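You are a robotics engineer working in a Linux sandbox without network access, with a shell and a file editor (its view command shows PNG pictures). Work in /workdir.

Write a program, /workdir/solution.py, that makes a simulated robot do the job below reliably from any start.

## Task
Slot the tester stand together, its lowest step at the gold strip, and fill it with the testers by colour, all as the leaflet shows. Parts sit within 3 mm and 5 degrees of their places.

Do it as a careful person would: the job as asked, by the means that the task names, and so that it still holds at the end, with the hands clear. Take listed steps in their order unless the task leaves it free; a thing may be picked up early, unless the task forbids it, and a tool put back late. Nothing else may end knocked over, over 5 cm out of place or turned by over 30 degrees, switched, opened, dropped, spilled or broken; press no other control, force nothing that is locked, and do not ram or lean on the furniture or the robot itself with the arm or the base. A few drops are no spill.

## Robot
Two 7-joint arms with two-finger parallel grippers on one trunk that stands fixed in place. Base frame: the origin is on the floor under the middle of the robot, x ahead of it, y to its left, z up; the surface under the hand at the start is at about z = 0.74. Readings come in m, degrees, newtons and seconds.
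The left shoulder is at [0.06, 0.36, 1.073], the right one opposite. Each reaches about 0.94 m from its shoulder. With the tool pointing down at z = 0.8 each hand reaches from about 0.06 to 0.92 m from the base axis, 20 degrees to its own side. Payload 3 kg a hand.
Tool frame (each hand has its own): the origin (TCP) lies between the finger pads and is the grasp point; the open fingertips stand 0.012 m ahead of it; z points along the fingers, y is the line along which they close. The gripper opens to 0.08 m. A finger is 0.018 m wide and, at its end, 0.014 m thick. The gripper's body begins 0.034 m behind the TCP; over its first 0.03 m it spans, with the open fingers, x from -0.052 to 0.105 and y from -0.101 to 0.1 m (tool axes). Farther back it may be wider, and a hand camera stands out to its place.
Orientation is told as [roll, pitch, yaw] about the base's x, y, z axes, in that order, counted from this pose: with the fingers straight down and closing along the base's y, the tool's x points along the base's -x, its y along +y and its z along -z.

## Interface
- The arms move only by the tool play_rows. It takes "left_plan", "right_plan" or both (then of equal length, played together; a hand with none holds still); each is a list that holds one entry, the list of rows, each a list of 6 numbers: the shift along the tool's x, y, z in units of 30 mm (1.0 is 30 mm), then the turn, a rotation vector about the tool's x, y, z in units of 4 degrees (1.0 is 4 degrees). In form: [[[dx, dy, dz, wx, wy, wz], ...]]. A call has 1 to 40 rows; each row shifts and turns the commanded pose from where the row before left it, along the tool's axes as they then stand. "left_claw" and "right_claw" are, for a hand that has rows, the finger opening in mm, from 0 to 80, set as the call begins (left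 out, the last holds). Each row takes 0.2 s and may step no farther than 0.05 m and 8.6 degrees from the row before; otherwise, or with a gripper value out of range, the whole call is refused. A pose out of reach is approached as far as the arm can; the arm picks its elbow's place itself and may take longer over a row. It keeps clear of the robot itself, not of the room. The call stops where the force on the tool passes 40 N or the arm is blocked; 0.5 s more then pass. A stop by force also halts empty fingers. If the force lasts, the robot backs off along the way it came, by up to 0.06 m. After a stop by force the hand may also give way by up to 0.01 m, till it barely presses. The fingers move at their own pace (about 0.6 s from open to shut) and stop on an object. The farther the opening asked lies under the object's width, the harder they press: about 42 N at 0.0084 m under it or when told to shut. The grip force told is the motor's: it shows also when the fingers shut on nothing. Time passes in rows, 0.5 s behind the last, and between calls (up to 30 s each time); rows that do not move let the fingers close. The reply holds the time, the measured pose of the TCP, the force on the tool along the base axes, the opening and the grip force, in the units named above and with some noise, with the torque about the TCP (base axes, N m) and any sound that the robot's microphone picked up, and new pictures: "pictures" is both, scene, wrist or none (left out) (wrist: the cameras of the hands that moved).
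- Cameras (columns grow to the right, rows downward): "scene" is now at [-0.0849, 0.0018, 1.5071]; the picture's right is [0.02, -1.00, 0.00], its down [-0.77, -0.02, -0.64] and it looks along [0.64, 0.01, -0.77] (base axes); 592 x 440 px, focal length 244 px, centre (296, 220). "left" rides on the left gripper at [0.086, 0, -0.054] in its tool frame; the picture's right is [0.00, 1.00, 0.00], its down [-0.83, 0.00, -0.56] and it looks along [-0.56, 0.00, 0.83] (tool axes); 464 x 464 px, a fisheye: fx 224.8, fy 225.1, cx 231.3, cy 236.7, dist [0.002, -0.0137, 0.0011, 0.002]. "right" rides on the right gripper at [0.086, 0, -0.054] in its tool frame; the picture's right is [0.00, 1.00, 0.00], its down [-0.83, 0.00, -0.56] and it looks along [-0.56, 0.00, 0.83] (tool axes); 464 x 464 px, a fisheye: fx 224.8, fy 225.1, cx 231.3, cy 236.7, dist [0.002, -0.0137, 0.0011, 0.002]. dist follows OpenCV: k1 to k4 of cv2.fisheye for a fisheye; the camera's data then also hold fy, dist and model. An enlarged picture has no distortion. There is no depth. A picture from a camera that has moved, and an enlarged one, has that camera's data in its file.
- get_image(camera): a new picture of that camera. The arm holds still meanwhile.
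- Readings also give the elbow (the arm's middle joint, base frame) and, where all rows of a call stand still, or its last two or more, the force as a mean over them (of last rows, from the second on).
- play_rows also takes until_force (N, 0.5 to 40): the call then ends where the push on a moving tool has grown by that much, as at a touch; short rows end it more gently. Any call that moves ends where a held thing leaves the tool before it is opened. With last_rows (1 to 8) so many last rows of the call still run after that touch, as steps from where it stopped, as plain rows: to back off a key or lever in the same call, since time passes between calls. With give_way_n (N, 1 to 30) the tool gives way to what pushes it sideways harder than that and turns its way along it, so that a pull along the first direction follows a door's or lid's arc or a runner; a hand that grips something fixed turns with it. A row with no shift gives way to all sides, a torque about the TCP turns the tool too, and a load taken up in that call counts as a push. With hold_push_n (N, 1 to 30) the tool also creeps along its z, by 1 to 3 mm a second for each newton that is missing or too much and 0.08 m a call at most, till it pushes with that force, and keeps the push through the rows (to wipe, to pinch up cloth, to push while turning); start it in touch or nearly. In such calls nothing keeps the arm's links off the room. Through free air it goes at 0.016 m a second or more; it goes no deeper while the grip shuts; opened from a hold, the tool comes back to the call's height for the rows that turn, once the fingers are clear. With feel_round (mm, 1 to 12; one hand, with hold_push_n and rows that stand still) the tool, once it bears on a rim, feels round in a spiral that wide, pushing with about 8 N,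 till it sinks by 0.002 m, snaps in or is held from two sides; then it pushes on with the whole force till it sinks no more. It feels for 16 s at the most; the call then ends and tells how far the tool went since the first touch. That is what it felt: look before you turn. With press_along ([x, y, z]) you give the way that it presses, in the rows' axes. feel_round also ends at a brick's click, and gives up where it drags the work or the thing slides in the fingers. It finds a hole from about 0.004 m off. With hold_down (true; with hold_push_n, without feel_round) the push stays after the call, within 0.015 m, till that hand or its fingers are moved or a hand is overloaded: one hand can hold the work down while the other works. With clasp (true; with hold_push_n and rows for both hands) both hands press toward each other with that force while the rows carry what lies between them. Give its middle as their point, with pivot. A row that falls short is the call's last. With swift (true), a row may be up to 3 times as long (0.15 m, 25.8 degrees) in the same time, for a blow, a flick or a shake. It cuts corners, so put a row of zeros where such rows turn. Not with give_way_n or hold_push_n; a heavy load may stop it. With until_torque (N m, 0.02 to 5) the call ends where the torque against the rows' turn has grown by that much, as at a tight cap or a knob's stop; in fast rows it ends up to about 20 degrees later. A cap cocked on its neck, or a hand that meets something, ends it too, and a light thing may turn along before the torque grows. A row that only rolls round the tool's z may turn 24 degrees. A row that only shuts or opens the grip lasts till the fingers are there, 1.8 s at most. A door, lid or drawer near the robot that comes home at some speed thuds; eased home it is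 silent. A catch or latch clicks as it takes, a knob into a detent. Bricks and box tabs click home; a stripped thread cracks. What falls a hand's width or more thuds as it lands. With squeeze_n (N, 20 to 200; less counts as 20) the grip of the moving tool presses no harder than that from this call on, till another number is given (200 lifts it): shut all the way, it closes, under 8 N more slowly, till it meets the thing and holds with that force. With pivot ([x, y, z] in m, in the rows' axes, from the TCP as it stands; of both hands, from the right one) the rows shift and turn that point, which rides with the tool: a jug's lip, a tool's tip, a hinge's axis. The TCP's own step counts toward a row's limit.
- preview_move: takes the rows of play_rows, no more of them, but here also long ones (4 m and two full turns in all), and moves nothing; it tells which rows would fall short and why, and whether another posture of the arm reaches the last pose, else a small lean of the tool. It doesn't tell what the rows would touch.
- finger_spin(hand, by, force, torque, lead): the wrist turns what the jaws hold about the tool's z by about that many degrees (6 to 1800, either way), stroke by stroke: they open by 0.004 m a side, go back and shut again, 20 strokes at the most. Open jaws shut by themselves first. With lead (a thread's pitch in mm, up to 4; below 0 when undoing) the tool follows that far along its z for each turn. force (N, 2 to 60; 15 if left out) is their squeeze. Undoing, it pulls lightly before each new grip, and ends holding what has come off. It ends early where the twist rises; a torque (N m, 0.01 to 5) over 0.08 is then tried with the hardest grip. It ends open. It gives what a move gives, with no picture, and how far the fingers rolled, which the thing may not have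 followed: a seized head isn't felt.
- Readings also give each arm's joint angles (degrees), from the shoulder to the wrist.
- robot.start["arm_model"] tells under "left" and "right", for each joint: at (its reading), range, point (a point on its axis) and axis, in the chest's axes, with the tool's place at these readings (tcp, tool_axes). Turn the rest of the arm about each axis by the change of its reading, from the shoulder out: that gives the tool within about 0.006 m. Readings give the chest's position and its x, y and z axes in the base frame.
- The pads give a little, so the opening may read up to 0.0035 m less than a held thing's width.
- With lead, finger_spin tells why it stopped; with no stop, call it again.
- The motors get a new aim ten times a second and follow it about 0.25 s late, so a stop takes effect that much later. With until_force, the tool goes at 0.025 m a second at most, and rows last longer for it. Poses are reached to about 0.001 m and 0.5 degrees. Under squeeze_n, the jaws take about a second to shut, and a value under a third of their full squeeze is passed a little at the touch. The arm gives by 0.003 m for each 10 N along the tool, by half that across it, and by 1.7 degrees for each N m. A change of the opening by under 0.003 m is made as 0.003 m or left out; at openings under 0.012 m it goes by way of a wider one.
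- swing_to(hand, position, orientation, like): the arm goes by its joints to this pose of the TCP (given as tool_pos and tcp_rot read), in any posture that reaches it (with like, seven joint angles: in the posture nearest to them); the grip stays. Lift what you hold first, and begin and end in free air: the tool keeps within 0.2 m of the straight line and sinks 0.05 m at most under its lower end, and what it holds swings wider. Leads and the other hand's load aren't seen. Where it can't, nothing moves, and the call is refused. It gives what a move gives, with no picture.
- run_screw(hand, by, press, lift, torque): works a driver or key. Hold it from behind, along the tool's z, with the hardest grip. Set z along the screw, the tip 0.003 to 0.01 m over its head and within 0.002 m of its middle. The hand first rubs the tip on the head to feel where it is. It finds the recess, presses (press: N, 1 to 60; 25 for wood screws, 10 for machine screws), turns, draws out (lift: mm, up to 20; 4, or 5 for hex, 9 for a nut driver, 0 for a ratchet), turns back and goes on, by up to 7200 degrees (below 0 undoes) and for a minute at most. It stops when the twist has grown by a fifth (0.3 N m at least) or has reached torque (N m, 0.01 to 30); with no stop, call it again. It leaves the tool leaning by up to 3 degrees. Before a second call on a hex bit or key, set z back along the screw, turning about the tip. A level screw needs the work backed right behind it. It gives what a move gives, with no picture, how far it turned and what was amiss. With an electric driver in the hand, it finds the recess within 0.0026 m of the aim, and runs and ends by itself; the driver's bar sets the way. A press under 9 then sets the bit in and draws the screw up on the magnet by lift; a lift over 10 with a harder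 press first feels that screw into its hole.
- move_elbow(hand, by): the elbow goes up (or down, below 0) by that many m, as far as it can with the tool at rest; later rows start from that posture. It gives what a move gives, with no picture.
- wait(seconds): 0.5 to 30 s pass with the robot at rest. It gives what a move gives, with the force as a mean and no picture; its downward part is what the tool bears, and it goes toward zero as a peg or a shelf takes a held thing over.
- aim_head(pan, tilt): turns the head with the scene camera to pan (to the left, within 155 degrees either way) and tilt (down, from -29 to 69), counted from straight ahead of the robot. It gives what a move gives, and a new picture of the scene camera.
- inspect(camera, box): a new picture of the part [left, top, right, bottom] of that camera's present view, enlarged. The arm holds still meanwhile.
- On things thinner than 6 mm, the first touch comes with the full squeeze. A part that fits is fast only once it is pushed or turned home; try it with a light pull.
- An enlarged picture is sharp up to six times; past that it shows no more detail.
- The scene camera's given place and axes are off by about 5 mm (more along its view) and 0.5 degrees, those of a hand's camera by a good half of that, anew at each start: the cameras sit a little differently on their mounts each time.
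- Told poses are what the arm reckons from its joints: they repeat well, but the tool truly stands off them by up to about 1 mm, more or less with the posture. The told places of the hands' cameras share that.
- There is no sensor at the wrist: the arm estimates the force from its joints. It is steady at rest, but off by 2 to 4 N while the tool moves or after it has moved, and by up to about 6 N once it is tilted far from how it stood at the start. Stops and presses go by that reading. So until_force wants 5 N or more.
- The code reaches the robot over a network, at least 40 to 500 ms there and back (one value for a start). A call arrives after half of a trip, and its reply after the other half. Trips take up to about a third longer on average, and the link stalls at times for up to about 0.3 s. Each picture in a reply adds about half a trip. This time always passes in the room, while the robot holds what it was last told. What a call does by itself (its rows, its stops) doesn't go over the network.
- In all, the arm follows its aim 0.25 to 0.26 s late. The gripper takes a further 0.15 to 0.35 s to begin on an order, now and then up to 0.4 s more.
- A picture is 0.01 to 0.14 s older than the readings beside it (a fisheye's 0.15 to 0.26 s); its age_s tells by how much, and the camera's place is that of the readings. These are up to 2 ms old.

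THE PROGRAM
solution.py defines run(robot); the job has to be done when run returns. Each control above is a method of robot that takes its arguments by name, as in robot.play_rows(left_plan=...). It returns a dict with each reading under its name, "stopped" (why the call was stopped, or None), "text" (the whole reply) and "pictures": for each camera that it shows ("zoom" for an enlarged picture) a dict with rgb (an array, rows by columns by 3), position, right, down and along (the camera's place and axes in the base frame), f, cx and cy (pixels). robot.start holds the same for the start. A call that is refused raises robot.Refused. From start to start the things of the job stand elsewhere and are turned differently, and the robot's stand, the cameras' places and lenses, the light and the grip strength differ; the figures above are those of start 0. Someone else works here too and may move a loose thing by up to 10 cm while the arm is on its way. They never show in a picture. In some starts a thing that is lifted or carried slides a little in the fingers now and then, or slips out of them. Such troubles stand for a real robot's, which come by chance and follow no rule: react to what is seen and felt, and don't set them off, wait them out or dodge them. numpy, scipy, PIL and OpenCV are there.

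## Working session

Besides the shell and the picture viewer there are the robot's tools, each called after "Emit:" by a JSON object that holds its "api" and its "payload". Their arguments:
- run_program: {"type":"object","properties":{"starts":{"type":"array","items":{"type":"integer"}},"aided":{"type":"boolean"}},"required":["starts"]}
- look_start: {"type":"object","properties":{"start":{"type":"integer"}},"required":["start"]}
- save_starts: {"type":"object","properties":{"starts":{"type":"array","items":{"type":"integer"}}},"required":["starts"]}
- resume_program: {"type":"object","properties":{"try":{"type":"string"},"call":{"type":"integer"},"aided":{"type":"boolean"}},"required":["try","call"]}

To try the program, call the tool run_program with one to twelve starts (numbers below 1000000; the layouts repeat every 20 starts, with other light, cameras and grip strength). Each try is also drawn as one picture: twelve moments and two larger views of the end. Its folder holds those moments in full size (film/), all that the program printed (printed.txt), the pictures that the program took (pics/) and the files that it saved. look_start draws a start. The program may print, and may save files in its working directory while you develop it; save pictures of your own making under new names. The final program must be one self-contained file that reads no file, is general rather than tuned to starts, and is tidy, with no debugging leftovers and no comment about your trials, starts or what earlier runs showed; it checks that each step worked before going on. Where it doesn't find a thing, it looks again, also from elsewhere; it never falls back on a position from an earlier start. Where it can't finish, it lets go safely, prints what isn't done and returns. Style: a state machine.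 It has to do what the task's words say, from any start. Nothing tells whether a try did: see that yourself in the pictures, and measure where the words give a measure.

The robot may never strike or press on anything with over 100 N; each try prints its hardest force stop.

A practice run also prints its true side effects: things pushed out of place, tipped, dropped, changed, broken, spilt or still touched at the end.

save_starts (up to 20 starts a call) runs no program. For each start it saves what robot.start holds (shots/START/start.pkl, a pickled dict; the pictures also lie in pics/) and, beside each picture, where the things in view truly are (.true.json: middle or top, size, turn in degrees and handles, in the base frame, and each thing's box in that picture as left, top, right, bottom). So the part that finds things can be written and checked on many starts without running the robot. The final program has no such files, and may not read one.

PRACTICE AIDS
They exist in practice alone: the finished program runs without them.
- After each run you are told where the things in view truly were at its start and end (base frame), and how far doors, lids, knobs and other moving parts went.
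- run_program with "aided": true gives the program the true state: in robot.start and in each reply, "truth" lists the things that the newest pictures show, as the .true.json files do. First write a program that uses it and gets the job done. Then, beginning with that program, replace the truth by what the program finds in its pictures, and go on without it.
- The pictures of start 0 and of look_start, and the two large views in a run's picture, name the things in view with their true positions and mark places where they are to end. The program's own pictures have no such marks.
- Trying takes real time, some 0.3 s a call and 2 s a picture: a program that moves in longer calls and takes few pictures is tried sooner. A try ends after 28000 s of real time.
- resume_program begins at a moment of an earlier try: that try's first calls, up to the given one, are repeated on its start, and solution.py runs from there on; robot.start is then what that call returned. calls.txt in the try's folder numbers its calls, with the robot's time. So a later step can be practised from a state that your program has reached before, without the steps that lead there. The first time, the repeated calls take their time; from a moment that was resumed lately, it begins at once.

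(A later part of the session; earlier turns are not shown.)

```bash
cd /workdir; cat src/00_head.py src/30_kinematics.py src/40_arms.py
```

```text
"""Slot the tester stand together and fill it with the testers, as its leaflet shows.

The job runs as a state machine (class Job). Things are found by their colours and then measured by
fitting their edges in the pictures; each one is measured again in the fingers and in its seat.
Lengths are in millimetres and angles in degrees; a pose is a 4 x 4 matrix in the base frame.
"""
from dataclasses import dataclass
from functools import cache, cached_property
from itertools import product

import cv2
import numpy as np
from scipy.optimize import least_squares
from scipy.spatial import cKDTree
from scipy.spatial.transform import Rotation

TABLE_Z = 740.0


# ---------------------------------------------------------------------------------------------------
# Poses
# ---------------------------------------------------------------------------------------------------

def frame(position=(0, 0, 0), axes=None):
    pose = np.eye(4)
    pose[:3, 3] = position
    if axes is not None:
        pose[:3, :3] = axes
    return pose


def shift(x=0.0, y=0.0, z=0.0):
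    return frame((x, y, z))


def turn(x=0.0, y=0.0, z=0.0):
    """A turn by a rotation vector."""
    return frame(axes=Rotation.from_rotvec([x, y, z], degrees=True).as_matrix())


def nudge(change):
    """The pose for six numbers: a shift and a rotation vector."""
    return shift(*change[:3]) @ turn(*change[3:6])


def change_of(pose):
    """The six numbers of a pose; the reverse of nudge."""
    return np.r_[pose[:3, 3], Rotation.from_matrix(pose[:3, :3]).as_rotvec(degrees=True)]


def inverse(pose):
    return np.linalg.inv(pose)


def apply(pose, points):
    return np.asarray(points, float) @ pose[:3, :3].T + pose[:3, 3]


def yaw_of(pose):
    """How far a pose is turned about the vertical, judged by its y axis."""
    return np.degrees(np.arctan2(-pose[0, 1], pose[1, 1]))


def tilt_of(pose):
    return np.degrees(np.arccos(np.clip(pose[2, 2], -1, 1)))


def raised(pose, height):
    return shift(z=height) @ pose


def distance(a, b):
    return float(np.linalg.norm(a[:3, 3] - b[:3, 3]))


def angle_between(a, b):
    return float(np.linalg.norm(change_of(inverse(a) @ b)[3:]))


def unit(vectors):
    vectors = np.asarray(vectors, float)
    return vectors / np.maximum(np.linalg.norm(vectors, axis=-1, keepdims=True), 1e-9)


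def grid(*axes):
    return np.stack(np.meshgrid(*axes, indexing="ij"), -1).reshape(-1, len(axes))


def slab(x0, x1, y0, y1, z, step=22):
    return grid(*[np.linspace(a, b, int((b - a) / step) + 1) for a, b in ((x0, x1), (y0, y1))], [z])


def circle(radius, count=24, centre=(0, 0)):
    angles = np.arange(count) * 2 * np.pi / count
    return np.c_[np.cos(angles), np.sin(angles)] * radius + centre


def rectangle(x0, x1, y0, y1):
    return np.array([(x0, y0), (x1, y0), (x1, y1), (x0, y1)], float)


# ---------------------------------------------------------------------------------------------------
# The hand and the arm as geometry
# ---------------------------------------------------------------------------------------------------

DOWN = turn(y=180)  # the tool with its fingers straight down, closing along y, its camera toward -x
PALM = [box(-18, 18, -101, 101, -105, -34), box(-52, -18, -17, 17, -81, -45)]
CAMERA_AND_WRIST = [box(75, 110, -13, 13, -81, -47), box(18, 85, -13, 13, -102, -72), cylinder(90, -150, -108),
                    cylinder(50, -260, -150)]


def fingers(opening):
    return [box(-9, 9, side * opening / 2, side * (opening / 2 + thickness), *span)
            for side in (-1, 1) for thickness, span in ((14.5, (-12, 12)), (21, (-22, -12)), (26, (-34, -22)))]


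@cache
def hand_skin(opening):
    return np.concatenate([solid.skin(7) for solid in fingers(opening)]
                          + [solid.skin(12) for solid in PALM + CAMERA_AND_WRIST])


def tool_pose(position, yaw=0.0, lean=0.0):
    """The tool pointing down, turned by yaw, with the hand leaning toward its camera's side."""
    return shift(*position) @ turn(z=yaw) @ turn(y=-lean) @ DOWN


class Chain:
    """An arm's joints; works on many postures at once."""
    LIMB_RADIUS = 58

    def __init__(self, model, chest):
        self.rest = np.array(model["at"], float)
        self.axes = unit(model["axis"]) @ chest[:3, :3].T
        self.points = apply(chest, np.array(model["point"]) * 1000)
        self.low, self.high = np.array(model["range"], float).T
        axes = Rotation.from_matrix(np.array(model["tool_axes"]).T).as_matrix()
        self.tool = chest @ frame(np.array(model["tcp"]) * 1000, axes)
        self.shoulder = self.points[0]
        self.upper_arm = cylinder(165, -90, 340).moved(frame(self.shoulder))  # with the room kept free round it

    def forward(self, joints):
        """The tool's poses, and each joint's axis and point."""
        pose = np.tile(np.eye(4), (len(joints), 1, 1))
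        axes, points = [], []
        for axis, point, angle in zip(self.axes, self.points, np.radians(joints - self.rest).T):
            axes.append(pose[:, :3, :3] @ axis)
            points.append(pose[:, :3, :3] @ point + pose[:, :3, 3])
            step = np.tile(np.eye(4), (len(joints), 1, 1))
            step[:, :3, :3] = Rotation.from_rotvec(angle[:, None] * axis).as_matrix()
            step[:, :3, 3] = point - step[:, :3, :3] @ point
            pose = pose @ step
        return pose @ self.tool, np.stack(axes, 1), np.stack(points, 1)

    def limbs(self, joints):
        """The middles of balls that fill the forearm, with its bulge at one side of the wrist."""
        _, axes, points = self.forward(joints)
        line = points[:, 3, None] + (points[:, 4] - points[:, 3])[:, None] * np.linspace(0, 1, 7)[:, None]
        return np.concatenate([line, line[:, -2:] + 72 * np.sign(self.axes[0, 2]) * axes[:, 5, None]], 1)

    def limb_gaps(self, joints, solids):
        return clearance(self.limbs(joints), solids) - self.LIMB_RADIUS

    def first_guess(self, poses):
        """Elbow-up postures that face the poses, with the last joint turned to suit them."""
        offset = poses[:, :3, 3] - 200 * poses[:, :3, 2] - self.shoulder
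        joints = np.tile([0.0, 25, 0, 95, 0, 60, 0], (len(poses), 1))
        joints[:, 0] = np.degrees(np.arctan2(offset[:, 1], offset[:, 0])) * np.sign(self.axes[0, 2])
        tools, axes, _ = self.forward(joints)
        across = np.cross(tools[:, :3, 1], poses[:, :3, 1])
        roll = np.degrees(np.arctan2((across * axes[:, 6]).sum(1), (tools[:, :3, 1] * poses[:, :3, 1]).sum(1)))
        middle = (self.low[6] + self.high[6]) / 2
        joints[:, 6] = (roll - middle + 180) % 360 - 180 + middle
        return joints

    def solve(self, poses, guess=None):
        """Postures for the poses, upright or near the guess, and the room to the joints' ends; < 0 if out of reach."""
        poses = np.asarray(poses)
        joints = self.first_guess(poses) if guess is None else np.array(np.broadcast_to(guess, (len(poses), 7)))
        low = np.maximum(self.low, [-180, -180, -180, 30, -180, -180, -360])
        upright = np.array([0, 0, 0.25, 0, 0.05, 0, 0]) * (guess is None)
        for step in range(30):
            tools, axes, points = self.forward(joints)
            twist = Rotation.from_matrix(poses[:, :3, :3] @ tools[:, :3, :3].transpose(0, 2, 1)).as_rotvec()
            error = np.c_[(poses[:, :3, 3] - tools[:, :3, 3]) / 300, twist]
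            jacobian = np.concatenate([np.cross(axes, tools[:, None, :3, 3] - points) / 300, axes], 2)
            solver = jacobian @ np.linalg.inv(jacobian.transpose(0, 2, 1) @ jacobian + 0.002 * np.eye(6))
            crowding = np.maximum(low + 25 - joints, 0) - np.maximum(joints + 25 - self.high, 0)
            wish = np.radians(0.8 * crowding - upright * joints)[..., None] * (step < 24)
            change = wish + solver @ (error[..., None] - jacobian.transpose(0, 2, 1) @ wish)
            joints += np.clip(np.degrees(change[..., 0]), -20, 20)
        room = np.minimum(joints - low, self.high - joints).min(1)
        return joints, np.where(np.abs(error).max(1) < 0.003, room, -99.0)

# ---------------------------------------------------------------------------------------------------
# Driving the robot
# ---------------------------------------------------------------------------------------------------

class Stopped(Exception):
    """A move that should have been free met something, or lost what it carried."""


class Link:
    """The robot's controls, and its latest readings."""

    def __init__(self, robot):
        self.robot, self.reply = robot, robot.start

    def call(self, control, **arguments):
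        self.reply = getattr(self.robot, control)(**arguments)
        return self.reply

    def close_up(self, camera, whole, points, hand=()):
        """The part of a camera's whole view that shows the points, enlarged."""
        pixels = np.clip(whole.pixels(points), 0, whole.size)
        reply = self.robot.inspect(camera=camera, box=[int(value) for value in (*pixels.min(0), *pixels.max(0))])
        return View(reply["pictures"]["zoom"], inverse(whole.told) @ whole.pose, hand)


class Arm:
    """One arm: its readings, its moves, its camera and what it holds."""

    def __init__(self, link, side):
        start = link.robot.start
        chest = frame(np.array(start["chest position"]) * 1000, np.array(start["chest axes"]).T)
        self.link, self.side = link, side
        self.chain = Chain(start["arm_model"][side], chest)
        self.aim = self.pose
        self.camera_correction = np.eye(4)

    def reading(self, name):
        return np.array(self.link.reply[f"{self.side}_{name}"], float)

    @property
    def pose(self):
        axes = Rotation.from_euler("xyz", self.reading("tcp_rot"), degrees=True).as_matrix()
        return frame(self.reading("tool_pos") * 1000, axes) @ DOWN

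    @property
    def joints(self):
        return self.reading("joint angles")

    @property
    def gap(self):
        return float(self.reading("finger_gap")) * 1000

    @property
    def is_empty(self):
        """Whether the fingers have shut on nothing."""
        return self.gap < 2

    @property
    def solids(self):
        """The hand and the forearm."""
        limbs = [Solid(frame(middle), np.full(3, 50.0)) for middle in self.chain.limbs(self.joints[None])[0]]
        return moved(fingers(self.gap) + PALM + CAMERA_AND_WRIST, self.pose) + limbs

    def play(self, rows, opening=None, **options):
        """Play rows of changes in mm and degrees; tells whether they ran to their end."""
        if opening is not None:
            options[f"{self.side}_claw"] = float(opening)
        rows = (np.array(rows) / (30, 30, 30, 4, 4, 4)).tolist()
        return not self.link.call("play_rows", **{f"{self.side}_plan": [rows]}, **options)["stopped"]

    def glide(self, *poses, step=45, rest=0, **options):
        """Go through the poses in straight lines; with until_force, tells whether the tool met nothing."""
        rows, here = [], self.aim
        for pose in poses:
            change = change_of(inverse(here) @ pose)
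            count = int(max(np.linalg.norm(change[:3]) / step, np.linalg.norm(change[3:]) / 8)) + 1
            stations = [nudge(change * k / count) for k in range(count + 1)]
            rows += [change_of(inverse(a) @ b) for a, b in zip(stations, stations[1:])]
            here = pose
        rows += [np.zeros(6)] * rest
        through = all(self.play(rows[k:k + 40], **options) for k in range(0, len(rows), 40))
        self.note_arrival(here)
        if not through and "until_force" not in options:
            raise Stopped(self.link.reply["stopped"])
        return through

    def set_fingers(self, opening):
        """Open or shut the fingers; tells whether they got there without a stop."""
        through = self.play([np.zeros(6)], opening)
        self.aim = self.aim if through else self.pose
        return through

    def feel_for_pocket(self):
        """Push down lightly and feel round till the held thing sinks in."""
        self.play([np.zeros(6)] * 3, hold_push_n=10, feel_round=3, press_along=(-self.aim[2, :3]).tolist())
        self.aim = self.pose

    def drag(self, way, push):
        """Press the fingertips on what they touch, and draw it along the way (x, y) in short steps."""
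        goal = self.pose[:2, 3] + way
        for _ in range(int(np.linalg.norm(way) / 8) + 12):
            force, left = self.reading("contact_force")[2], goal - self.pose[:2, 3]
            if np.linalg.norm(left) < 3:
                break
            along = unit(left) * min(np.linalg.norm(left), 8) * (force > 0.7 * push)
            step = np.r_[along, np.clip((force - push) / 3.5, -5, 2)]
            self.aim = shift(*step) @ self.aim
            if not self.play([np.r_[step @ self.aim[:3, :3] / 3, 0, 0, 0]] * 3):
                raise Stopped(self.link.reply["stopped"])
        self.glide(raised(self.pose, 3), raised(self.pose, 20), step=6)

    def swing(self, poses, joints):
        """Go by the joints to the last of the poses, in free air; through them in rows if the robot finds no way."""
        end = poses[-1]
        angles = Rotation.from_matrix((end @ inverse(DOWN))[:3, :3]).as_euler("xyz", degrees=True)
        try:
            self.link.call("swing_to", hand=self.side, position=(end[:3, 3] / 1000).tolist(),
                           orientation=angles.tolist(), like=np.array(joints).tolist())
            self.note_arrival(end)
        except self.link.robot.Refused:
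            self.glide(*poses)
        if self.link.reply["stopped"] or distance(self.pose, end) > 10:
            raise Stopped(self.link.reply["stopped"])

    def note_arrival(self, pose):
        """Rows go on from the pose last commanded, unless the tool was kept from it."""
        miss = change_of(inverse(pose) @ self.pose)
        self.aim = pose if np.linalg.norm(miss[:3]) < 1.5 and np.linalg.norm(miss[3:]) < 0.8 else self.pose

    def look(self, *poses, **options):
        """Go through the poses, come to rest and take a picture."""
        self.glide(*poses, rest=2, pictures="wrist", **options)
        return View(self.link.reply["pictures"][self.side], self.camera_correction,
                    moved(fingers(self.gap) + PALM, self.pose))
```

```bash
cd /workdir; cat src/70_job.py
```

```text
# ---------------------------------------------------------------------------------------------------
# The job
# ---------------------------------------------------------------------------------------------------

MOST_STEPS = 120    # for the whole job
DRAG_PUSH = 16      # N on the plinth while it is drawn over the table
SEARCH_SPOTS = ((400, -480), (400, 480), (640, -520), (640, 520), (400, -170), (400, 170), (720, -170), (720, 170))
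SEARCH_HEIGHT = 270
HOME_WITHIN = 4.0   # how far over its seat a thing may be let go
# For a thing that has caught: its shift in each next try, along it and across it.
RETRY_SHIFTS = ((0, 0), (0, 0), (0, 1), (0, -1), (1.2, 0), (-1.2, 0), (0, 2), (0, -2), (2.2, 0), (-2.2, 0))


class Job:
    """A state machine: each state is a method that returns the next one."""

    def __init__(self, robot):
        self.link = Link(robot)
        self.left, self.right = self.arms = [Arm(self.link, side) for side in ("left", "right")]
        self.world = World()
        self.planner = Planner(self.world, self.arms)
        self.head_eye = View(robot.start["pictures"]["scene"]).eye
        self.scene_correction = np.eye(4)
        self.plan = None
        self.workplace = None  # where the plinth is to be drawn
        self.surveyed = False
        self.doubted = []      # the testers that were looked at again after the stand was filled
        self.steps = 0

    def run(self):
        state = self.survey
        while state:
            try:
                state = state()
            except (Stopped, self.link.robot.Refused):
                state = self.recover

    # -- States -------------------------------------------------------------------------------------

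    def survey(self):
        """Find the things from the head, and set all three cameras right against the plinth."""
        world = self.world
        whole, *scene = self.scene_views()
        world.table = table_outline(whole)
        for thing in (world.plinth, world.rack, world.leaflet):
            world.find(thing, scene)
        if world.plinth.local is None and not self.look_for([world.plinth]):
            return self.finish
        for arm in self.arms:
            self.calibrate(arm)
        self.scene_correction, _ = fit_camera([scene], world.plinth.pose, (5, 5, 7, 0.5, 0.5, 0.5), 0.3,
                                              world.solids([world.plinth]))
        for thing in world.things[1:]:
            world.find(thing, scene, upright=True)
        self.look_for(world.missing(), from_head=False)
        self.workplace = self.planner.workplace()
        self.surveyed = True
        return self.choose

    def choose(self):
        """Plan the next step."""
        world, planner = self.world, self.planner
        world.note_losses()
        self.plan, waiting = None, world.waiting()
        self.steps += 1
        if self.steps > MOST_STEPS or any(thing.failures >= MOST_FAILURES for thing in waiting):
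            return self.finish
        if not waiting:
            return self.review
        thing, sign, free = waiting[0], world.sign, self.free_arms()
        for held in world.held():
            if held is thing or held is not sign:
                return self.choose_for_held(held, held is thing and self.workplace is None)
        if world.sought():
            return self.search
        if self.workplace is not None:
            way = planner.plinth_way(self.workplace, planner.plan_drag(self.workplace, free)[1])
            return self.take if self.clear(way, 12, world.loose_testers(), free) else self.draw_plinth
        if thing in (world.brace, sign) and sign.parent not in self.arms:  # in the rack, it bars the way to the brace
            self.plan = planner.plan(sign, free, [])
            return self.take if self.plan else self.failed(thing)
        self.plan = planner.plan_seating(thing, free)
        return self.take if self.plan else self.choose_for_barred(thing, free)

    def choose_for_barred(self, thing, free):
        """Plan what has to happen first, where none of the free arms can bring a thing to its seat."""
        world, planner = self.world, self.planner
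        others = [tester for tester in world.loose_testers() if tester is not thing]
        self.plan = planner.plan_seating(thing, self.arms, others)
        if self.plan and self.plan.arm not in free:
            return self.hand_over
        if self.plan:
            return self.take if self.clear(planner.hand_space(self.plan), 30, others, free) else self.failed(thing)
        thing.failures += 1
        room = max(planner.seating_room(thing, arm, [world.plinth.pose])[0] for arm in free)
        if not thing.is_round or room < LEAST_ROOM:
            self.workplace = planner.workplace()
            return self.choose
        if self.set_aside(thing, free):
            return self.take
        reach = planner.plan(thing, free, [], ignoring=others)
        return self.take if reach and self.clear(planner.hand_space(reach), 30, others, free) else self.choose

    def choose_for_held(self, thing, seating):
        """Plan where a thing that is in the fingers goes."""
        planner = self.planner
        fit_to_seat = seating and (thing.is_round or not thing.grip.lying)
        self.plan = planner.plan_held(thing, planner.seat_goals(thing), True) if fit_to_seat else None
        if self.plan:
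            return self.put
        thing.failures += seating
        if thing is self.world.sign or thing is self.world.brace and thing.grip.lying:
            in_other_hand = self.world.children(self.other(thing.parent))
            if not in_other_hand:
                return self.hand_over
            thing = in_other_hand[0]
        self.plan = planner.plan_held(thing, planner.spare_goals(thing), False)
        return self.lay_down if self.plan else self.finish

    def clear(self, space, gap, testers, arms):
        """Plan to set aside the nearest of the testers within gap of the points in space; tells whether one can be."""
        gaps = {tester: clearance(space, moved(tester.shape.solids, tester.pose)) for tester in testers}
        return any(gaps[tester] < gap and self.set_aside(tester, arms, space) for tester in sorted(gaps, key=gaps.get))

    def set_aside(self, thing, arms, keep_clear=()):
        """Plan to put a tester out of the way, or where an arm can take it; tells whether it can be done."""
        self.plan = self.planner.plan(thing, arms, self.planner.spare_goals(thing, keep_clear))
        return self.plan is not None

    def failed(self, thing):
        thing.failures += 1
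        if self.plan and self.plan.thing is thing:
            thing.bad_plans += (self.plan,)
        return self.choose

    def search(self):
        """Look for a thing that is not where it was."""
        thing = self.world.sought()
        for arm in self.arms:
            arm.glide(raised(arm.aim, max(0, TABLE_Z + SEARCH_HEIGHT - arm.aim[2, 3])))
        if not (self.look_for_dropped(thing) or self.look_for([thing])):
            thing.failures += MOST_FAILURES // 3
        return self.choose

    def relocate(self):
        """The plinth or the rack doesn't show where it was: look for both from the head."""
        world, views = self.world, self.scene_views()[1:]
        for base in (world.plinth, world.rack):
            world.find_loaded(base, views, world.measure(base, views))
        return self.failed(self.plan.thing)

    def draw_plinth(self):
        """Draw the plinth over the table by one of its slots, to where all its seats are in reach."""
        world, plinth = self.world, self.world.plinth
        arm, hook = self.planner.plan_drag(self.workplace, self.free_arms())
        plinth.failures += 1
        if not arm or plinth.failures > MOST_FAILURES:
            self.workplace = None
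            return self.choose
        hover = raised(plinth.pose @ hook, 110)
        self.park(self.other(arm))
        self.travel(arm, hover)
        view = arm.look(hover, opening=80)
        shown = world.track_around(self.workplace[:3, 3], view, plinth)
        if shown and distance(raised(plinth.pose @ hook, 110), hover) < 10:
            arm.glide(raised(plinth.pose @ hook, 12), step=25, rest=1)
            arm.glide(raised(plinth.pose @ hook, -3), until_force=8)
            arm.drag((self.workplace - plinth.pose)[:2, 3], DRAG_PUSH)
            plinth.set(shift(*(arm.pose - plinth.pose @ hook)[:2, 3]) @ plinth.pose)
            world.track(plinth, arm.look(raised(arm.aim, 100)))
        self.workplace = self.planner.workplace()
        return self.choose

    def take(self):
        """Look at the thing from close above, grip it and lift it."""
        world, plan = self.world, self.plan
        arm, thing = plan.arm, plan.thing
        self.park(self.other(arm))
        hover = self.hover_over(plan)
        self.travel(arm, hover)
        view = arm.look(hover, opening=plan.grip.opening)
        if not world.track_around(hover[:3, 3], view, thing.parent or thing):
            if thing.parent is world.rack:
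                return self.relocate
            thing.forget()
            return self.failed(thing)
        if distance(self.hover_over(plan), hover) > 15 or not self.planner.is_clear(plan) or not self.grasp(plan):
            return self.failed(thing)
        arm.glide(raised(arm.aim, 25), step=10)
        return self.choose if plan.goal is None else self.put if plan.seating else self.lay_down

    def hand_over(self):
        """Pass the held board to the other hand."""
        board = self.world.held()[0]
        giver, taker, opening = board.parent, self.other(board.parent), board.grip.opening + 10
        yaw = 30 if board.grip.lying else 90
        meeting = shift(470, 0, 960) @ turn(z=yaw if giver is self.right else -yaw) @ inverse(board.local)
        self.park(taker)
        self.travel(giver, meeting)
        if not self.world.measure_hold(board, self.with_side_view(giver.look(meeting), giver, board)):
            return self.failed(board)
        plan = Plan(board, taker, board.grips[0], 180)
        hover = self.hover_over(plan)
        self.travel(taker, hover @ shift(z=-60))
        view = taker.look(hover, opening=plan.grip.opening)
        hand = moved(fingers(giver.gap) + PALM, giver.pose)
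        board.set(fit_pose(board.shape, [view], board.pose, (2, 2, 1.5, 0.3, 0.5, 0.5), hand).pose, giver)
        leaver = taker
        if self.grasp(plan):
            giver.set_fingers(opening)
            leaver = giver
        leaver.glide(leaver.aim @ shift(z=-100))
        self.park(leaver)
        return self.choose if leaver is giver else self.failed(board)

    def put(self):
        """Carry the thing over its seat, line it up by the camera, slide it down and let go."""
        world, plan = self.world, self.plan
        arm, thing = plan.arm, plan.thing
        self.park(self.other(arm))
        goal = expected = world.plinth.pose @ plan.goal
        self.travel(arm, raised(goal, thing.depth + 40) @ inverse(thing.local))
        for stage in range(2):
            low = raised(goal, thing.depth + 14) @ inverse(thing.local)
            if stage:
                arm.glide(raised(low, arm.aim[2, 3] - low[2, 3]), raised(low, 20), step=30)
                arm.glide(low, until_force=9)
            view = arm.look()
            if not world.track(world.plinth, view):
                return self.relocate
            if thing is world.brace and world.note_perched(world.cheeks, view):
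                return self.failed(thing)
            if not world.measure_hold(thing, self.with_side_view(view, arm, thing)):
                return self.failed(thing)
            goal = world.measure_seat(thing, plan.goal, view)
            if distance(goal, expected) > 12:
                return self.failed(thing)
        height = self.slide_in(plan, goal)
        if height > HOME_WITHIN:
            thing.catches += 1
            if height < thing.depth:  # set straight again, it comes out without lifting what it is caught in
                arm.glide(raised(goal, height) @ inverse(thing.local), until_force=9)
            arm.glide(raised(arm.aim, thing.depth + 20), step=10)
            return self.failed(thing)
        arm.set_fingers(plan.grip.release)
        thing.parent, thing.local = world.plinth, plan.goal
        return self.check

    def check(self):
        """Back away and see whether the thing stands in its seat."""
        world, plan = self.world, self.plan
        arm, thing = plan.arm, plan.thing
        for _ in range(2):
            view = arm.look(raised(arm.aim, 55), step=20)
            world.track(world.plinth, view)
            fit = world.measure_seated(thing, self.with_side_view(view, arm, thing), thing.pose)
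            if fit.quality > 0.45 and thing.is_seated_at(fit.pose):
                return self.choose
        if fit.quality > 0.45:
            thing.set(fit.pose)
        else:
            thing.forget()
        return self.failed(thing)

    def review(self):
        """Look the filled stand over with all cameras, and go closer to a tester that doesn't show in its seat."""
        world = self.world
        seated = [thing for thing in world.testers if thing.parent is world.plinth]
        for arm in self.arms:
            self.park(arm)
        views = [self.stand_view(arm, seated) for arm in (None, *self.arms)]
        for thing in seated:
            fit = world.measure_seated(thing, views, thing.pose)
            if thing not in self.doubted and not (fit.quality > 0.5 and thing.is_seated_at(fit.pose)):
                self.doubted.append(thing)
                self.plan = plan = self.planner.plan_seating(thing, self.arms, seated)
                if plan:
                    self.travel(plan.arm, raised(world.plinth.pose @ plan.goal @ plan.grip.tool, 45))
                    return self.check
        return self.finish

    def lay_down(self):
        """Set the held thing down on the table."""
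        plan = self.plan
        arm, thing = plan.arm, plan.thing
        self.park(self.other(arm))
        self.travel(arm, raised(plan.goal, thing.depth + 40) @ inverse(thing.local))
        self.world.measure_hold(thing, [arm.look()])
        if arm.is_empty:
            return self.failed(thing)
        arm.glide(*[raised(plan.goal, thing.depth + height) @ inverse(thing.local) for height in (40, 6)], step=30)
        arm.glide(raised(plan.goal, -4) @ inverse(thing.local), until_force=9)
        # The sign tips over if it has room to lean.
        arm.set_fingers(plan.grip.width + 3 if thing is self.world.sign else plan.grip.release)
        thing.set(plan.goal)
        arm.glide(raised(arm.aim, 55), step=20)
        return self.choose

    def recover(self):
        """After a stop or a refusal: see what the hands still hold, and start the step anew."""
        self.steps += 5
        self.link.call("wait", seconds=1)  # till the fingers have come to rest
        for arm in self.arms:
            arm.aim = arm.pose
        if self.steps > MOST_STEPS + 20:
            return self.report
        if not self.surveyed:
            return self.survey if self.steps < MOST_STEPS else self.finish
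        return self.failed(self.plan.thing) if self.plan else self.choose

    def finish(self):
        """Set down what the hands still hold, and take them away."""
        self.world.note_losses()
        for thing in self.world.held():
            self.plan = self.planner.plan_held(thing, self.planner.spare_goals(thing), False)
            if self.plan:
                return self.lay_down
        for arm in self.arms:
            self.park(arm)
        return self.report

    def report(self):
        undone = [thing.name for thing in self.world.unseated()]
        print("Not done: " + ", ".join(undone) if undone else "The stand is built and filled.")

    # -- Moves --------------------------------------------------------------------------------------

    def other(self, arm):
        return self.right if arm is self.left else self.left

    def free_arms(self):
        return [arm for arm in self.arms if not self.world.children(arm)]

    def arm_near(self, spot):
        return min(self.free_arms(), key=lambda arm: np.linalg.norm(arm.chain.shoulder[:2] - spot))

    def travel(self, arm, goal):
        """Rise, and swing over to a pose at or above the goal."""
        if distance(arm.aim, goal) > 3 or angle_between(arm.aim, goal) > 2:
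            for _ in range(3):  # the arm picks its own posture as it rises, and the swings depend on that
                start, swings = self.planner.route(arm, goal)
                if distance(start, arm.aim) < 2:
                    break
                arm.glide(start)
            for poses, joints in swings:
                arm.swing(poses, joints)

    def park(self, arm):
        """Take a hand to its own side, from where its camera overlooks the table."""
        side = 1 if arm is self.left else -1
        yaw = 42 if self.world.children(arm) else 72  # a held board hides what lies straight ahead
        pose = tool_pose((360, side * 600, 1130), -side * yaw, 28)
        if distance(arm.aim, pose) > 10:
            self.travel(arm, pose)

    def hover_over(self, plan):
        """The pose over the grip at which the fingertips are well above the thing and any tester."""
        thing = plan.thing
        post = 40 * (thing.shape is CHEEK and not thing.is_lying)  # the fingers go down beside it
        top = max(apply(thing.pose, thing.shape.skin)[:, 2].max() - post, TABLE_Z + 90)
        return raised(plan.pick, top + 30 - plan.pick[2, 3])

    def grasp(self, plan):
        """Go down from the hover and shut the fingers; tells whether they hold the thing."""
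        arm, grip, hover = plan.arm, plan.grip, self.hover_over(plan)
        up = np.array([0, 0, 1]) if plan.thing.is_lying else plan.thing.pose[:3, 2]
        arm.glide(hover, shift(*up * min(36, distance(hover, plan.pick))) @ plan.pick, step=25)
        arm.glide(plan.pick, until_force=10)
        if distance(arm.pose, plan.pick) < 4:
            if arm.set_fingers(0) and abs(arm.gap + 0.8 - grip.width) < 2.5:
                plan.thing.hold(arm, grip, plan.thing.pose @ turn(z=plan.turn))
                return True
            arm.set_fingers(grip.opening)
        arm.glide(hover)
        return False

    def slide_in(self, plan, goal):
        """Lower the held thing to its goal; tells how far short of that it stays."""
        arm, thing = plan.arm, plan.thing
        aside = shift(*RETRY_SHIFTS[thing.catches % len(RETRY_SHIFTS)])
        way = [*(thing.entry or [shift(z=thing.depth + 6)]), shift(z=-2.5)]
        way = [goal @ aside @ pose @ inverse(thing.local) for pose in way]
        arm.glide(way[0], rest=1)
        arm.glide(*way[1:], until_force=14 if thing in self.world.shelves else 9)
        height = self.height_left(arm, thing, goal)
        if HOME_WITHIN < height < thing.depth + 3 and thing.is_round:
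            arm.feel_for_pocket()
        elif HOME_WITHIN < height < thing.bite:
            arm.glide(raised(goal, -4) @ inverse(thing.local), until_force=22)
        else:
            return height
        return self.height_left(arm, thing, goal)

    def height_left(self, arm, thing, goal):
        """How far a held thing stands over its goal; a flat part is measured anew, since it may turn in the fingers."""
        if arm.is_empty:
            return np.inf
        if not thing.is_round and not self.world.measure_hold(thing, self.with_side_view(arm.look(), arm, thing)):
            return np.inf
        return thing.height_over(thing.pose, goal)

    # -- Looks --------------------------------------------------------------------------------------

    def head_view(self):
        return View(self.link.call("aim_head", pan=0, tilt=50)["pictures"]["scene"], self.scene_correction)

    def scene_views(self):
        """The head's whole view, and the table's left and right half enlarged, with the arms out of the way."""
        for arm in self.arms:
            self.park(arm)
        whole = self.head_view()
        halves = [np.array([(200, y, TABLE_Z) for y in ys] + [(950, y, 900) for y in ys])
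                  for ys in ((-20, 580), (-580, 20))]
        return [whole] + [self.link.close_up("scene", whole, half) for half in halves]

    def stand_view(self, arm, things, hand=()):
        """The stand and the things, enlarged from afar by an arm's camera or (None) by the head's."""
        whole = arm.look() if arm else self.head_view()
        points = np.concatenate([apply(thing.pose, 1.1 * thing.shape.skin) for thing in (*things, self.world.plinth)])
        return self.world.align(self.link.close_up(arm.side if arm else "scene", whole, points, [*hand, *whole.hand]))

    def with_side_view(self, view, arm, thing):
        """An upright board is edge-on to the hand that works it: add a view from the head or the other hand."""
        if thing not in self.world.racked:
            return [view]
        other, pose = self.other(arm), thing.pose
        eyes = {None: self.head_eye, other: other.pose[:3, 3]}
        looker = max(eyes, key=lambda looker: abs(unit(eyes[looker] - pose[:3, 3]) @ pose[:3, 1]))
        return [view, self.stand_view(looker, [thing], arm.solids)]

    def look_at(self, arm, point, yaw, height):
        self.park(self.other(arm))
        self.travel(arm, self.planner.viewpoint(arm, point, yaw, height))
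        return arm.look()

    def look_for(self, things, from_head=True):
        """Look from the head and then from place after place, till the things are found; tells whether they are."""
        for spot in [None] * from_head + list(SEARCH_SPOTS):
            if all(thing.local is not None for thing in things):
                break
            views = [self.look_at(self.arm_near(spot), spot, 0, SEARCH_HEIGHT)] if spot else self.scene_views()[1:]
            for thing in self.world.missing():
                self.world.find(thing, views, upright=thing.lost_at is None and not thing.failures)
        return all(thing.local is not None for thing in things)

    def look_for_dropped(self, thing):
        """Look from two sides and from the head at where a thing may have landed; tells whether it is found."""
        for pose in self.world.landings(thing):
            arm = self.arm_near(pose[:2, 3])
            views = [self.look_at(arm, pose[:2, 3] + (0, side * 110), -side * 60, SEARCH_HEIGHT) for side in (1, -1)]
            self.park(arm)
            if self.world.find_dropped(thing, [*views, self.stand_view(None, [self.world.rack])], pose):
                return True
        return False

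    def calibrate(self, arm):
        """Set a hand's camera right by looking at the plinth from three sides."""
        plinth = self.world.plinth
        for height in (200, 230, 180):
            shots = [[self.look_at(arm, plinth.pose[:3, 3], yaw, height)] for yaw in (-40, 40, 120)]
            correction, fit = fit_camera(shots, plinth.pose, (4, 4, 4, 0.4, 0.4, 0.4), 8, self.world.solids([plinth]))
            if fit.quality > 0.85:
                arm.camera_correction = correction
                plinth.set(fit.pose)
                return
            self.world.find(plinth, shots[-1])


def run(robot):
    Job(robot).run()
```

```bash
cd /workdir; cat src/50_world.py
```

```text
# ---------------------------------------------------------------------------------------------------
# The things of the job, and where they are
# ---------------------------------------------------------------------------------------------------

# The leaflet's steps from the top one down, each from left to right as seen from the gold strip.
LEAFLET_ROWS = (
    ("spray", SPRAY, BOTTLE_POCKETS, ("pink", "purple", "teal", "black")),
    ("dropper", DROPPER, BOTTLE_POCKETS, ("brown", "red", "orange", "blue")),
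    ("pot", POT, POT_POCKETS, ("white", "yellow", "green")),
)
TESTER_MATERIALS = {"black": "black sign", "brown": "brown walnut"}
POCKET_FLOOR = 4
SEATED_WITHIN = 5.5  # the most that any point of a seated thing may seem to stand too high
UPRIGHT_WITHIN = 7   # and the most that it may seem to lean
MOST_FAILURES = 12   # for one thing


@dataclass
class Grip:
    tool: np.ndarray  # the tool's pose in the thing's frame
    width: float      # the gap between the fingers when they hold it
    opening: float    # the gap while they go round it
    cost: float = 0.0
    lying: bool = False  # whether it is for a thing on its side

    @property
    def release(self):
        return self.width + (6 if self.lying else 8)

    def squared(self, local):
        """A thing's pose in the fingers, set midway between the pads and square to them."""
        return nudge(change_of(local @ self.tool) * (1, 0, 1, 0, 1, 0)) @ inverse(self.tool)


@dataclass(eq=False)
class Thing:
    name: str
    shape: Shape
    looks: Looks = None
    grips: list = ()
    turns: tuple = (0,)       # turns about its upright axis that leave it the same
    seat: np.ndarray = None   # its place on the plinth
    depth: float = 0.0        # how far it slides down into that place
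    bite: float = 0.0         # the last stretch of that, over which it can no longer catch
    supports: tuple = ()      # the things that take it there
    entry: tuple = ()         # poses, counted from the seat, by which it goes in
    parent: object = None     # the plinth, the rack or the arm that bears it; None on the table
    local: np.ndarray = None  # its pose on the parent; None while it is not found
    fallen: Looks = None      # how a tester shows on its side
    grip: Grip = None         # how the fingers hold it
    grasped: np.ndarray = None  # its pose in the fingers when they shut, or after it last slid in them
    lost_at: np.ndarray = None  # its last pose before it went missing
    failures: int = 0         # steps with it that went wrong
    bad_plans: tuple = ()     # the plans of those steps
    catches: int = 0          # times that it caught on its way in

    @property
    def pose(self):
        return self.local if self.parent is None else self.parent.pose @ self.local

    @property
    def is_round(self):
        return isinstance(self.shape, Turned)

    @property
    def is_lying(self):
        """Whether it is on its side; a cheek that leans on something has to be taken in the same way."""
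        return tilt_of(self.pose) > (10 if self.shape is CHEEK else 45)

    @property
    def upright_grips(self):
        return [grip for grip in self.grips if not grip.lying]

    def picks(self, grip):
        """The tool's poses for a grip, one for each of the thing's turns."""
        return [self.pose @ turn(z=yaw) @ grip.tool for yaw in self.turns]

    def set(self, pose, parent=None):
        self.parent, self.local = parent, pose if parent is None else inverse(parent.pose) @ pose

    def hold(self, arm, grip, pose):
        self.parent, self.grip = arm, grip
        self.local = self.grasped = grip.squared(inverse(arm.pose) @ pose)

    def forget(self):
        self.lost_at = self.pose
        self.parent = self.local = None

    def height_over(self, pose, goal):
        """How far the thing at pose stands over the goal, at its worst point."""
        points = np.zeros((1, 3)) if self.is_round else self.shape.skin
        return float((apply(pose, points) - apply(goal, points))[:, 2].max())

    def is_seated_at(self, pose):
        """Whether a thing that was put in its seat stands right at the measured pose."""
        return self.height_over(pose, self.pose) < SEATED_WITHIN and tilt_of(pose) < UPRIGHT_WITHIN


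def corner_first(along, height, tilt):
    """A cheek tipped over the front corner of its tenon."""
    return shift(along - 80, 0, height - 14) @ turn(y=-tilt) @ shift(80, 0, 14)


def cheek_grips():
    """By its faces from above; on its side, aslant by the edges of its post."""
    grips = [Grip(tool_pose((along, 0, height), yaw, lean), 9, 26, cost) for along, height, yaw, lean, cost in (
        (31, 64, 0, 20, 0), (24, 70, 0, 11, 0.5), (24, 76, 0, 20, 1.2), (24, 76, 0, 30, 1.4), (24, 76, 180, -24, 1.6))]
    for height, side, way, lean in product((107, 126), (1, -1), (1, -1), (25, 45)):
        tool = shift(87, 0, height) @ turn(x=-side * 90) @ tool_pose((0, 0, 11.6), way * side * 90, way * lean)
        grips.append(Grip(tool, 30, 44, lean / 200, lying=True))
    return grips


def brace_grips():
    """By its faces from above; on its side, by its edges."""
    grips = [Grip(tool_pose((-50, 0, 30), 0, lean), 6, 24, abs(lean) / 50) for lean in (0, 12, -10)]
    by_edges = [shift(-70, side * 10.2, 20) @ turn(x=-side * 90) @ DOWN for side in (1, -1)]
    return grips + [Grip(tool, 40, 54, lying=True) for tool in by_edges]


def make_parts(plinth):
    """The stand's parts, in the order in which they go on."""
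    # The corner dips into the slot and slides up to its end; then the rest of the tenon is sure to fit.
    entry = (corner_first(4, 20, 4), corner_first(4, 8, 4), corner_first(-1.2, 8, 4), corner_first(-1.2, 7, 0))
    cheeks = tuple(Thing(f"{side} cheek", CHEEK, grips=cheek_grips(), seat=shift(x, 5) @ turn(z=90),
                         depth=14, bite=10, supports=(plinth,), entry=entry)
                   for side, x in (("left", -CHEEK_X), ("right", CHEEK_X)))
    brace = Thing("cross brace", BRACE, grips=brace_grips(), turns=(0, 180), seat=shift(0, 10, 12),
                  depth=40, bite=16, supports=cheeks)
    sign = Thing("header sign", SIGN, grips=[Grip(tool_pose((-55, 0, 89), 0, 20), 6, 24)], turns=(0, 180),
                 seat=shift(0, 92, 99), depth=36, bite=10, supports=cheeks)
    shelves = []
    for name, (middle, height) in zip(("pot shelf", "middle shelf", "top shelf"), STEPS):
        shape, webs = (POT_SHELF, (-32, 32)) if name == "pot shelf" else (BOTTLE_SHELF, (0, -50, 50))
        grips = [Grip(tool_pose((x, 0, 17.2), 90), 26.5, 35, abs(x) / 100) for x in webs]
        shelves.append(Thing(name, shape, shelf_looks(shape), grips, turns=(0, 180), seat=shift(0, middle + 5, height),
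                             depth=12, bite=8, supports=cheeks))
    return [*cheeks, brace, *shelves, sign]


def tester_grips(shape):
    """By the cap from above; on its side, aslant by the cap to stand it up, or by the body to lay it elsewhere."""
    (height, width), slants = ((31, 39.5), (36, 48)) if shape is POT else ((71, 18.5), (45, 55))
    grips = [Grip(tool_pose((x, 0, height), 0, lean), width, width + 13, cost)
             for x, lean, cost in ((0, 20, 0), (0, 28, 0.2), (0, 10, 0.25), (0, 0, 0.5), (-5, 45, 1.6), (0, -35, 1.6))]
    cap, body = (-3, 0, height + 3 * (shape is POT)), 2 * shape.radius - 0.5
    grips += [Grip(tool_pose(cap, 0, lean), width, width + 13, lying=True) for lean in slants]
    from_side = [tool_pose((-3, 0, 0.35 * shape.height + 5), 0, 90) @ turn(z=roll) for roll in (0, 180)]
    grips += [Grip(tool, body, body + 13, lying=True) for tool in from_side]
    if shape is POT:
        grips += [Grip(tool_pose((0, 0, 20.5), 0, 90) @ turn(z=roll), 40.5, 54, 0.3, lying=True) for roll in (90, -90)]
    return grips


def make_testers(shelves):
    """The testers, in the order in which they go in."""
    testers = []
    for (kind, shape, pockets, colours), shelf in zip(LEAFLET_ROWS, shelves[::-1]):
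        for x, colour in zip(pockets, colours):
            materials = TESTER_MATERIALS.get(colour, colour)
            testers.append(Thing(f"{colour} {kind}", shape, tester_looks(shape, materials), tester_grips(shape),
                                 turns=tuple(range(0, 360, 15)), seat=shelf.seat @ shift(x, 0, POCKET_FLOOR),
                                 depth=12 - POCKET_FLOOR, supports=(shelf,), fallen=lying_looks(shape, materials)))
    return testers


class World:
    """What is known of the table, kept up to date from the pictures."""

    def __init__(self):
        self.plinth = Thing("plinth", PLINTH, PLINTH_LOOKS)
        self.rack = Thing("rack", RACK, RACK_LOOKS)
        self.leaflet = Thing("leaflet", LEAFLET, LEAFLET_LOOKS)
        self.parts = make_parts(self.plinth)
        self.cheeks, self.brace, self.shelves, self.sign = self.parts[:2], self.parts[2], self.parts[3:6], self.parts[6]
        self.racked = [*self.cheeks, self.brace, self.sign]
        self.testers = make_testers(self.shelves)
        self.things = [self.plinth, self.rack, self.leaflet] + self.parts + self.testers
        self.table = None  # the outline of the table's top

    def children(self, parent):
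        return [thing for thing in self.things if thing.parent is parent and thing.local is not None]

    def missing(self):
        return [thing for thing in self.things if thing.local is None]

    def unseated(self):
        return [thing for thing in self.parts + self.testers if thing.parent is not self.plinth]

    def waiting(self):
        """What is still to be seated, in order; a tester that was given up doesn't hold up the others."""
        return [thing for thing in self.unseated() if not (thing.is_round and thing.failures >= MOST_FAILURES)]

    def sought(self):
        """The thing that has to be found before the work goes on, or None: the next one, or one that was dropped."""
        waiting = self.waiting()
        return next((thing for thing in waiting if thing.local is None and (thing is waiting[0] or thing.grip)), None)

    def held(self):
        return [thing for thing in self.things if isinstance(thing.parent, Arm)]

    def note_losses(self):
        for thing in self.held():
            if thing.parent.is_empty:
                thing.forget()

    def frame_of(self, root):
        """The root with the flat parts that it bears."""
        return [root] + [child for child in self.children(root) if not child.is_round]

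    def loose_testers(self):
        return [thing for thing in self.children(None) if thing.is_round]

    def solids(self, without=()):
        return [solid for thing in self.things if thing.local is not None and thing not in without
                for solid in moved(thing.shape.solids, thing.pose)]

    def on_table(self, points, margin):
        return all(cv2.pointPolygonTest(self.table, (float(x), float(y)), True) > margin for x, y, *_ in points)

    def area_round(self, pose, reach):
        return overlap(self.table, rectangle(-reach, reach, -reach, reach) + pose[:2, 3])

    def fit_group(self, members, root, views, prior, jumps=2):
        """Measure the pose of root by the edges of members, which are root itself or things that it bears."""
        shape = Shape()
        for member in members:
            shape.add(member.shape, inverse(root.pose) @ member.pose)
        level = inverse(root.pose) @ shift(*root.pose[:3, 3]) @ turn(z=yaw_of(root.pose))
        return fit_pose(shape, views, root.pose, prior, self.solids(members), level, jumps)

    def measure(self, thing, views, within=5.0):
        """Measure a thing that stands on the table, with all that it bears."""
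        if thing.is_round:
            return fit_pose(thing.shape, views, thing.pose, (within, within, 0, 0, 0, 0), self.solids([thing]))
        prior = (within, within, 0, 0, 0, 1 + within / 5)
        return self.fit_group(self.frame_of(thing), thing, views, prior, jumps=2 + (within > 10))

    def align(self, view):
        """Set a far camera right against the stand, for one picture."""
        fit = self.fit_group(self.frame_of(self.plinth), self.plinth, [view], (3, 3, 3, 0.1, 0.1, 0.2))
        if fit.quality > 0.5:
            view.pose = self.plinth.pose @ inverse(fit.pose) @ view.pose
        return view

    def measure_seat(self, thing, seat, view):
        """Where a thing's seat is, judged by the parts that take it."""
        members = thing.supports if thing.is_round else self.frame_of(self.plinth)
        fit = self.fit_group(members, self.plinth, [view], (1.2, 1.2, 1.2, 0, 0, 0.3), jumps=1)
        return (fit.pose if fit.quality > 0.4 else self.plinth.pose) @ seat

    def measure_hold(self, thing, views):
        """Measure how a thing sits in the fingers; tells whether the pictures show it there."""
        arm, blockers, best = thing.parent, self.solids([thing]), None
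        if arm.is_empty:
            return False
        start, pivot = arm.pose @ thing.grasped, inverse(thing.grasped)
        for drop, slide, twist in ((0, 1.2, 0.5), (6, 5, 2), (18, 5, 2), (6, 10, 14)):
            prior = (slide, 1, slide, 0.5, twist, 0.5)
            fit = fit_pose(thing.shape, views, raised(start, -drop), prior, blockers, pivot)
            if best is None or fit.beats(best):
                best = fit
            if best.quality > 0.85:
                break
        thing.set(best.pose, arm)
        square = thing.grip.squared(thing.local)
        if best.quality > 0.5 and (distance(best.pose, start) > 3 or angle_between(best.pose, start) > 1.5):
            thing.grasped = square
        if len(views) > 1:  # how it lies across the fingers is for the hand's own camera to tell
            across = (0, 0.8, 0, 0.2, 0, 0.2)
            fit = fit_pose(thing.shape, views[:1], arm.pose @ square, across, blockers, inverse(square), jumps=1)
            thing.set(fit.pose, arm)
        return best.quality > 0.3

    def measure_seated(self, thing, views, seat):
        """Measure a thing that should be in its seat, but may be perched on it or lean out of it."""
        blockers, half = self.solids([thing]), thing.depth / 2
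        fit = fit_pose(thing.shape, views, seat, (1.5, 1.5, 3, 1, 1, 1), blockers)
        others = []
        if fit.quality < 0.85:
            others += [fit_pose(thing.shape, views, raised(seat, half), (3, 3, half, 2, 3, 1), blockers, jumps=3)]
        if fit.quality < 0.6 and thing.is_round:
            leaning = [raised(seat, half) @ turn(*lean) for lean in circle(20, 8)]
            others += [fit_pose(thing.shape, views, start, (2, 2, 2, 5, 5, 0), blockers, jumps=3) for start in leaning]
        other = max(others, key=lambda other: other.quality, default=fit)
        return other if other.beats(fit) else fit

    def note_perched(self, things, view):
        """Count seated things as loose again where they show lifted out of their seats; tells whether any does."""
        for thing in things:
            fit = self.measure_seated(thing, [view], thing.pose)
            if fit.quality > 0.55 and not thing.is_seated_at(fit.pose):
                thing.set(fit.pose)
        return any(thing.parent is not self.plinth for thing in things)

    def find(self, thing, views, near=None, upright=False):
        """Look for a thing on the table, or on its part near a pose; tells whether it was found."""
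        if thing in self.racked:
            return thing.local is not None
        area = self.table if near is None else self.area_round(near, 150)
        blockers = self.solids([thing] + self.children(thing))
        found = thing.looks.find(views, blockers, area)
        if thing.fallen and not upright and (not found or found[0][0] < 0.6):
            found += [(0.85 * merit, pose) for merit, pose in thing.fallen.find(views, blockers, area)]
        if thing in self.shelves:
            found = [(merit, pose) for merit, pose in found if shelf_kind(views, pose) is thing.shape]
        merit, pose = max(found, key=lambda item: item[0], default=(0, None))
        if merit < 0.3:
            return False
        thing.set(pose)
        if thing is self.rack:
            for part, (_, slot) in zip(self.racked, RACK_SLOTS):
                if part.local is None:
                    part.parent, part.local = thing, slot
        return True

    def landings(self, thing):
        """Where to look for a thing that left the fingers, before the bare table is searched."""
        if thing.grip is None:
            return []
        if thing.is_round:
            seat = self.plinth.pose @ thing.seat
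            return [seat] if distance(thing.lost_at, seat) < 150 else []
        return [thing.lost_at] + [self.rack.pose, self.plinth.pose] * (thing in self.racked)

    def find_dropped(self, thing, views, near):
        """Look for a thing at its seat, and for a flat part also near a pose; tells whether it was found."""
        blockers, area = self.solids([thing]), self.area_round(near, 250)
        fits, strays = [self.measure_seated(thing, views, self.plinth.pose @ thing.seat)], []
        if thing in self.racked:  # back in its slot, toppled beside it, or standing or lying flat elsewhere
            slot = self.rack.pose @ RACK_SLOTS[self.racked.index(thing)][1]
            starts = [slot @ shift(along, 0, abs(along) / 2) @ turn(y=-along / 4) for along in (0, -15, 15)]
            fits += [fit_pose(thing.shape, views, start, (8, 2, 4, 3, 3, 1), blockers, jumps=3) for start in starts]
            starts = [pose for looks in board_looks(thing.shape, "sign black" if thing is self.sign else "wood")
                      for _, pose in looks.find(views, blockers, area)[:1]]
            strays = [fit_pose(thing.shape, views, start, (8, 2, 4, 3, 3, 1), blockers, jumps=3) for start in starts]
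            strays += fit_toppled(thing.shape, views, slot, blockers)
        if thing in self.shelves:  # on the table, or askew on another shelf or on the stand
            starts = [pose for level in (0, 10, 25, 45, 70, 95, 115)
                      for _, pose in shelf_looks(thing.shape, level).find(views, blockers, area)[:2]]
            askew = [fit_pose(thing.shape, views, start, (8, 8, 6, 10, 4, 3), blockers, jumps=3) for start in starts]
            strays = [fit for fit in askew if fit.quality > 0.55]
        fits += [fit for fit in strays if not thing.shape.overlaps(fit.pose, blockers)]
        fit = max(fits, key=lambda fit: fit.quality * min(fit.count, 300))
        if fit.quality > 0.45:
            on_rack = clearance(apply(fit.pose, thing.shape.skin), moved(RACK.solids, self.rack.pose)) < 3
            thing.set(fit.pose, self.rack if on_rack else None)
        return fit.quality > 0.45

    def track(self, thing, view, least_shown=0.0):
        """Follow a thing that stands on the table in a new picture; tells whether the picture shows it."""
        fit = self.measure(thing, [view])
        if fit.count < 25 or fit.shown < least_shown:
            return False
        if thing.is_lying and thing.is_round:
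            return self.find(thing, [view], near=thing.pose)
        if fit.quality < 0.6 and not thing.is_round:
            wide = self.measure(thing, [view], within=16)
            fit = wide if wide.beats(fit) else fit
        by_colour = thing.is_round and thing.pose[2, 3] < TABLE_Z + 20  # testers on the table differ by that alone
        if fit.quality > 0.5 and (not by_colour or thing.looks.score([view], fit.pose, self.solids([thing])) > 0.3):
            thing.set(fit.pose)
            return True
        if thing in (self.plinth, self.rack):
            return self.find_loaded(thing, [view], fit)
        if thing in self.racked:
            return fit.quality > 0.4
        return self.find(thing, [view], near=thing.pose, upright=fit.quality > 0.5)

    def find_loaded(self, thing, views, here):
        """Look for the plinth or the rack, with what it bears, all round its last place; here is its fit there."""
        former, fits = thing.pose, []
        by_colour = thing.looks.find(views, self.solids([thing] + self.children(thing)), self.table)
        around = [shift(*offset) @ former for offset in np.r_[circle(40, 6), circle(80, 12)]]
        for start in around + [pose for _, pose in by_colour]:
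            thing.set(start)
            fits.append(self.measure(thing, views, within=20))
        fit = max(fits, key=lambda fit: fit.quality ** 3 * fit.count)
        fit = fit if fit.quality > 0.55 and fit.beats(here) else here
        thing.set(fit.pose if fit.quality > 0.4 else former)
        return fit.quality > 0.4

    def track_around(self, point, view, target):
        """Follow the target and what stands near the point; tells whether the picture shows the target."""
        shown = self.track(target, view)
        for thing in self.children(None):
            if thing not in (target, self.leaflet) and np.linalg.norm(thing.pose[:2, 3] - point[:2]) < 200:
                self.track(thing, view, least_shown=0.7 if thing.is_round else 0.3)
        return shown
```

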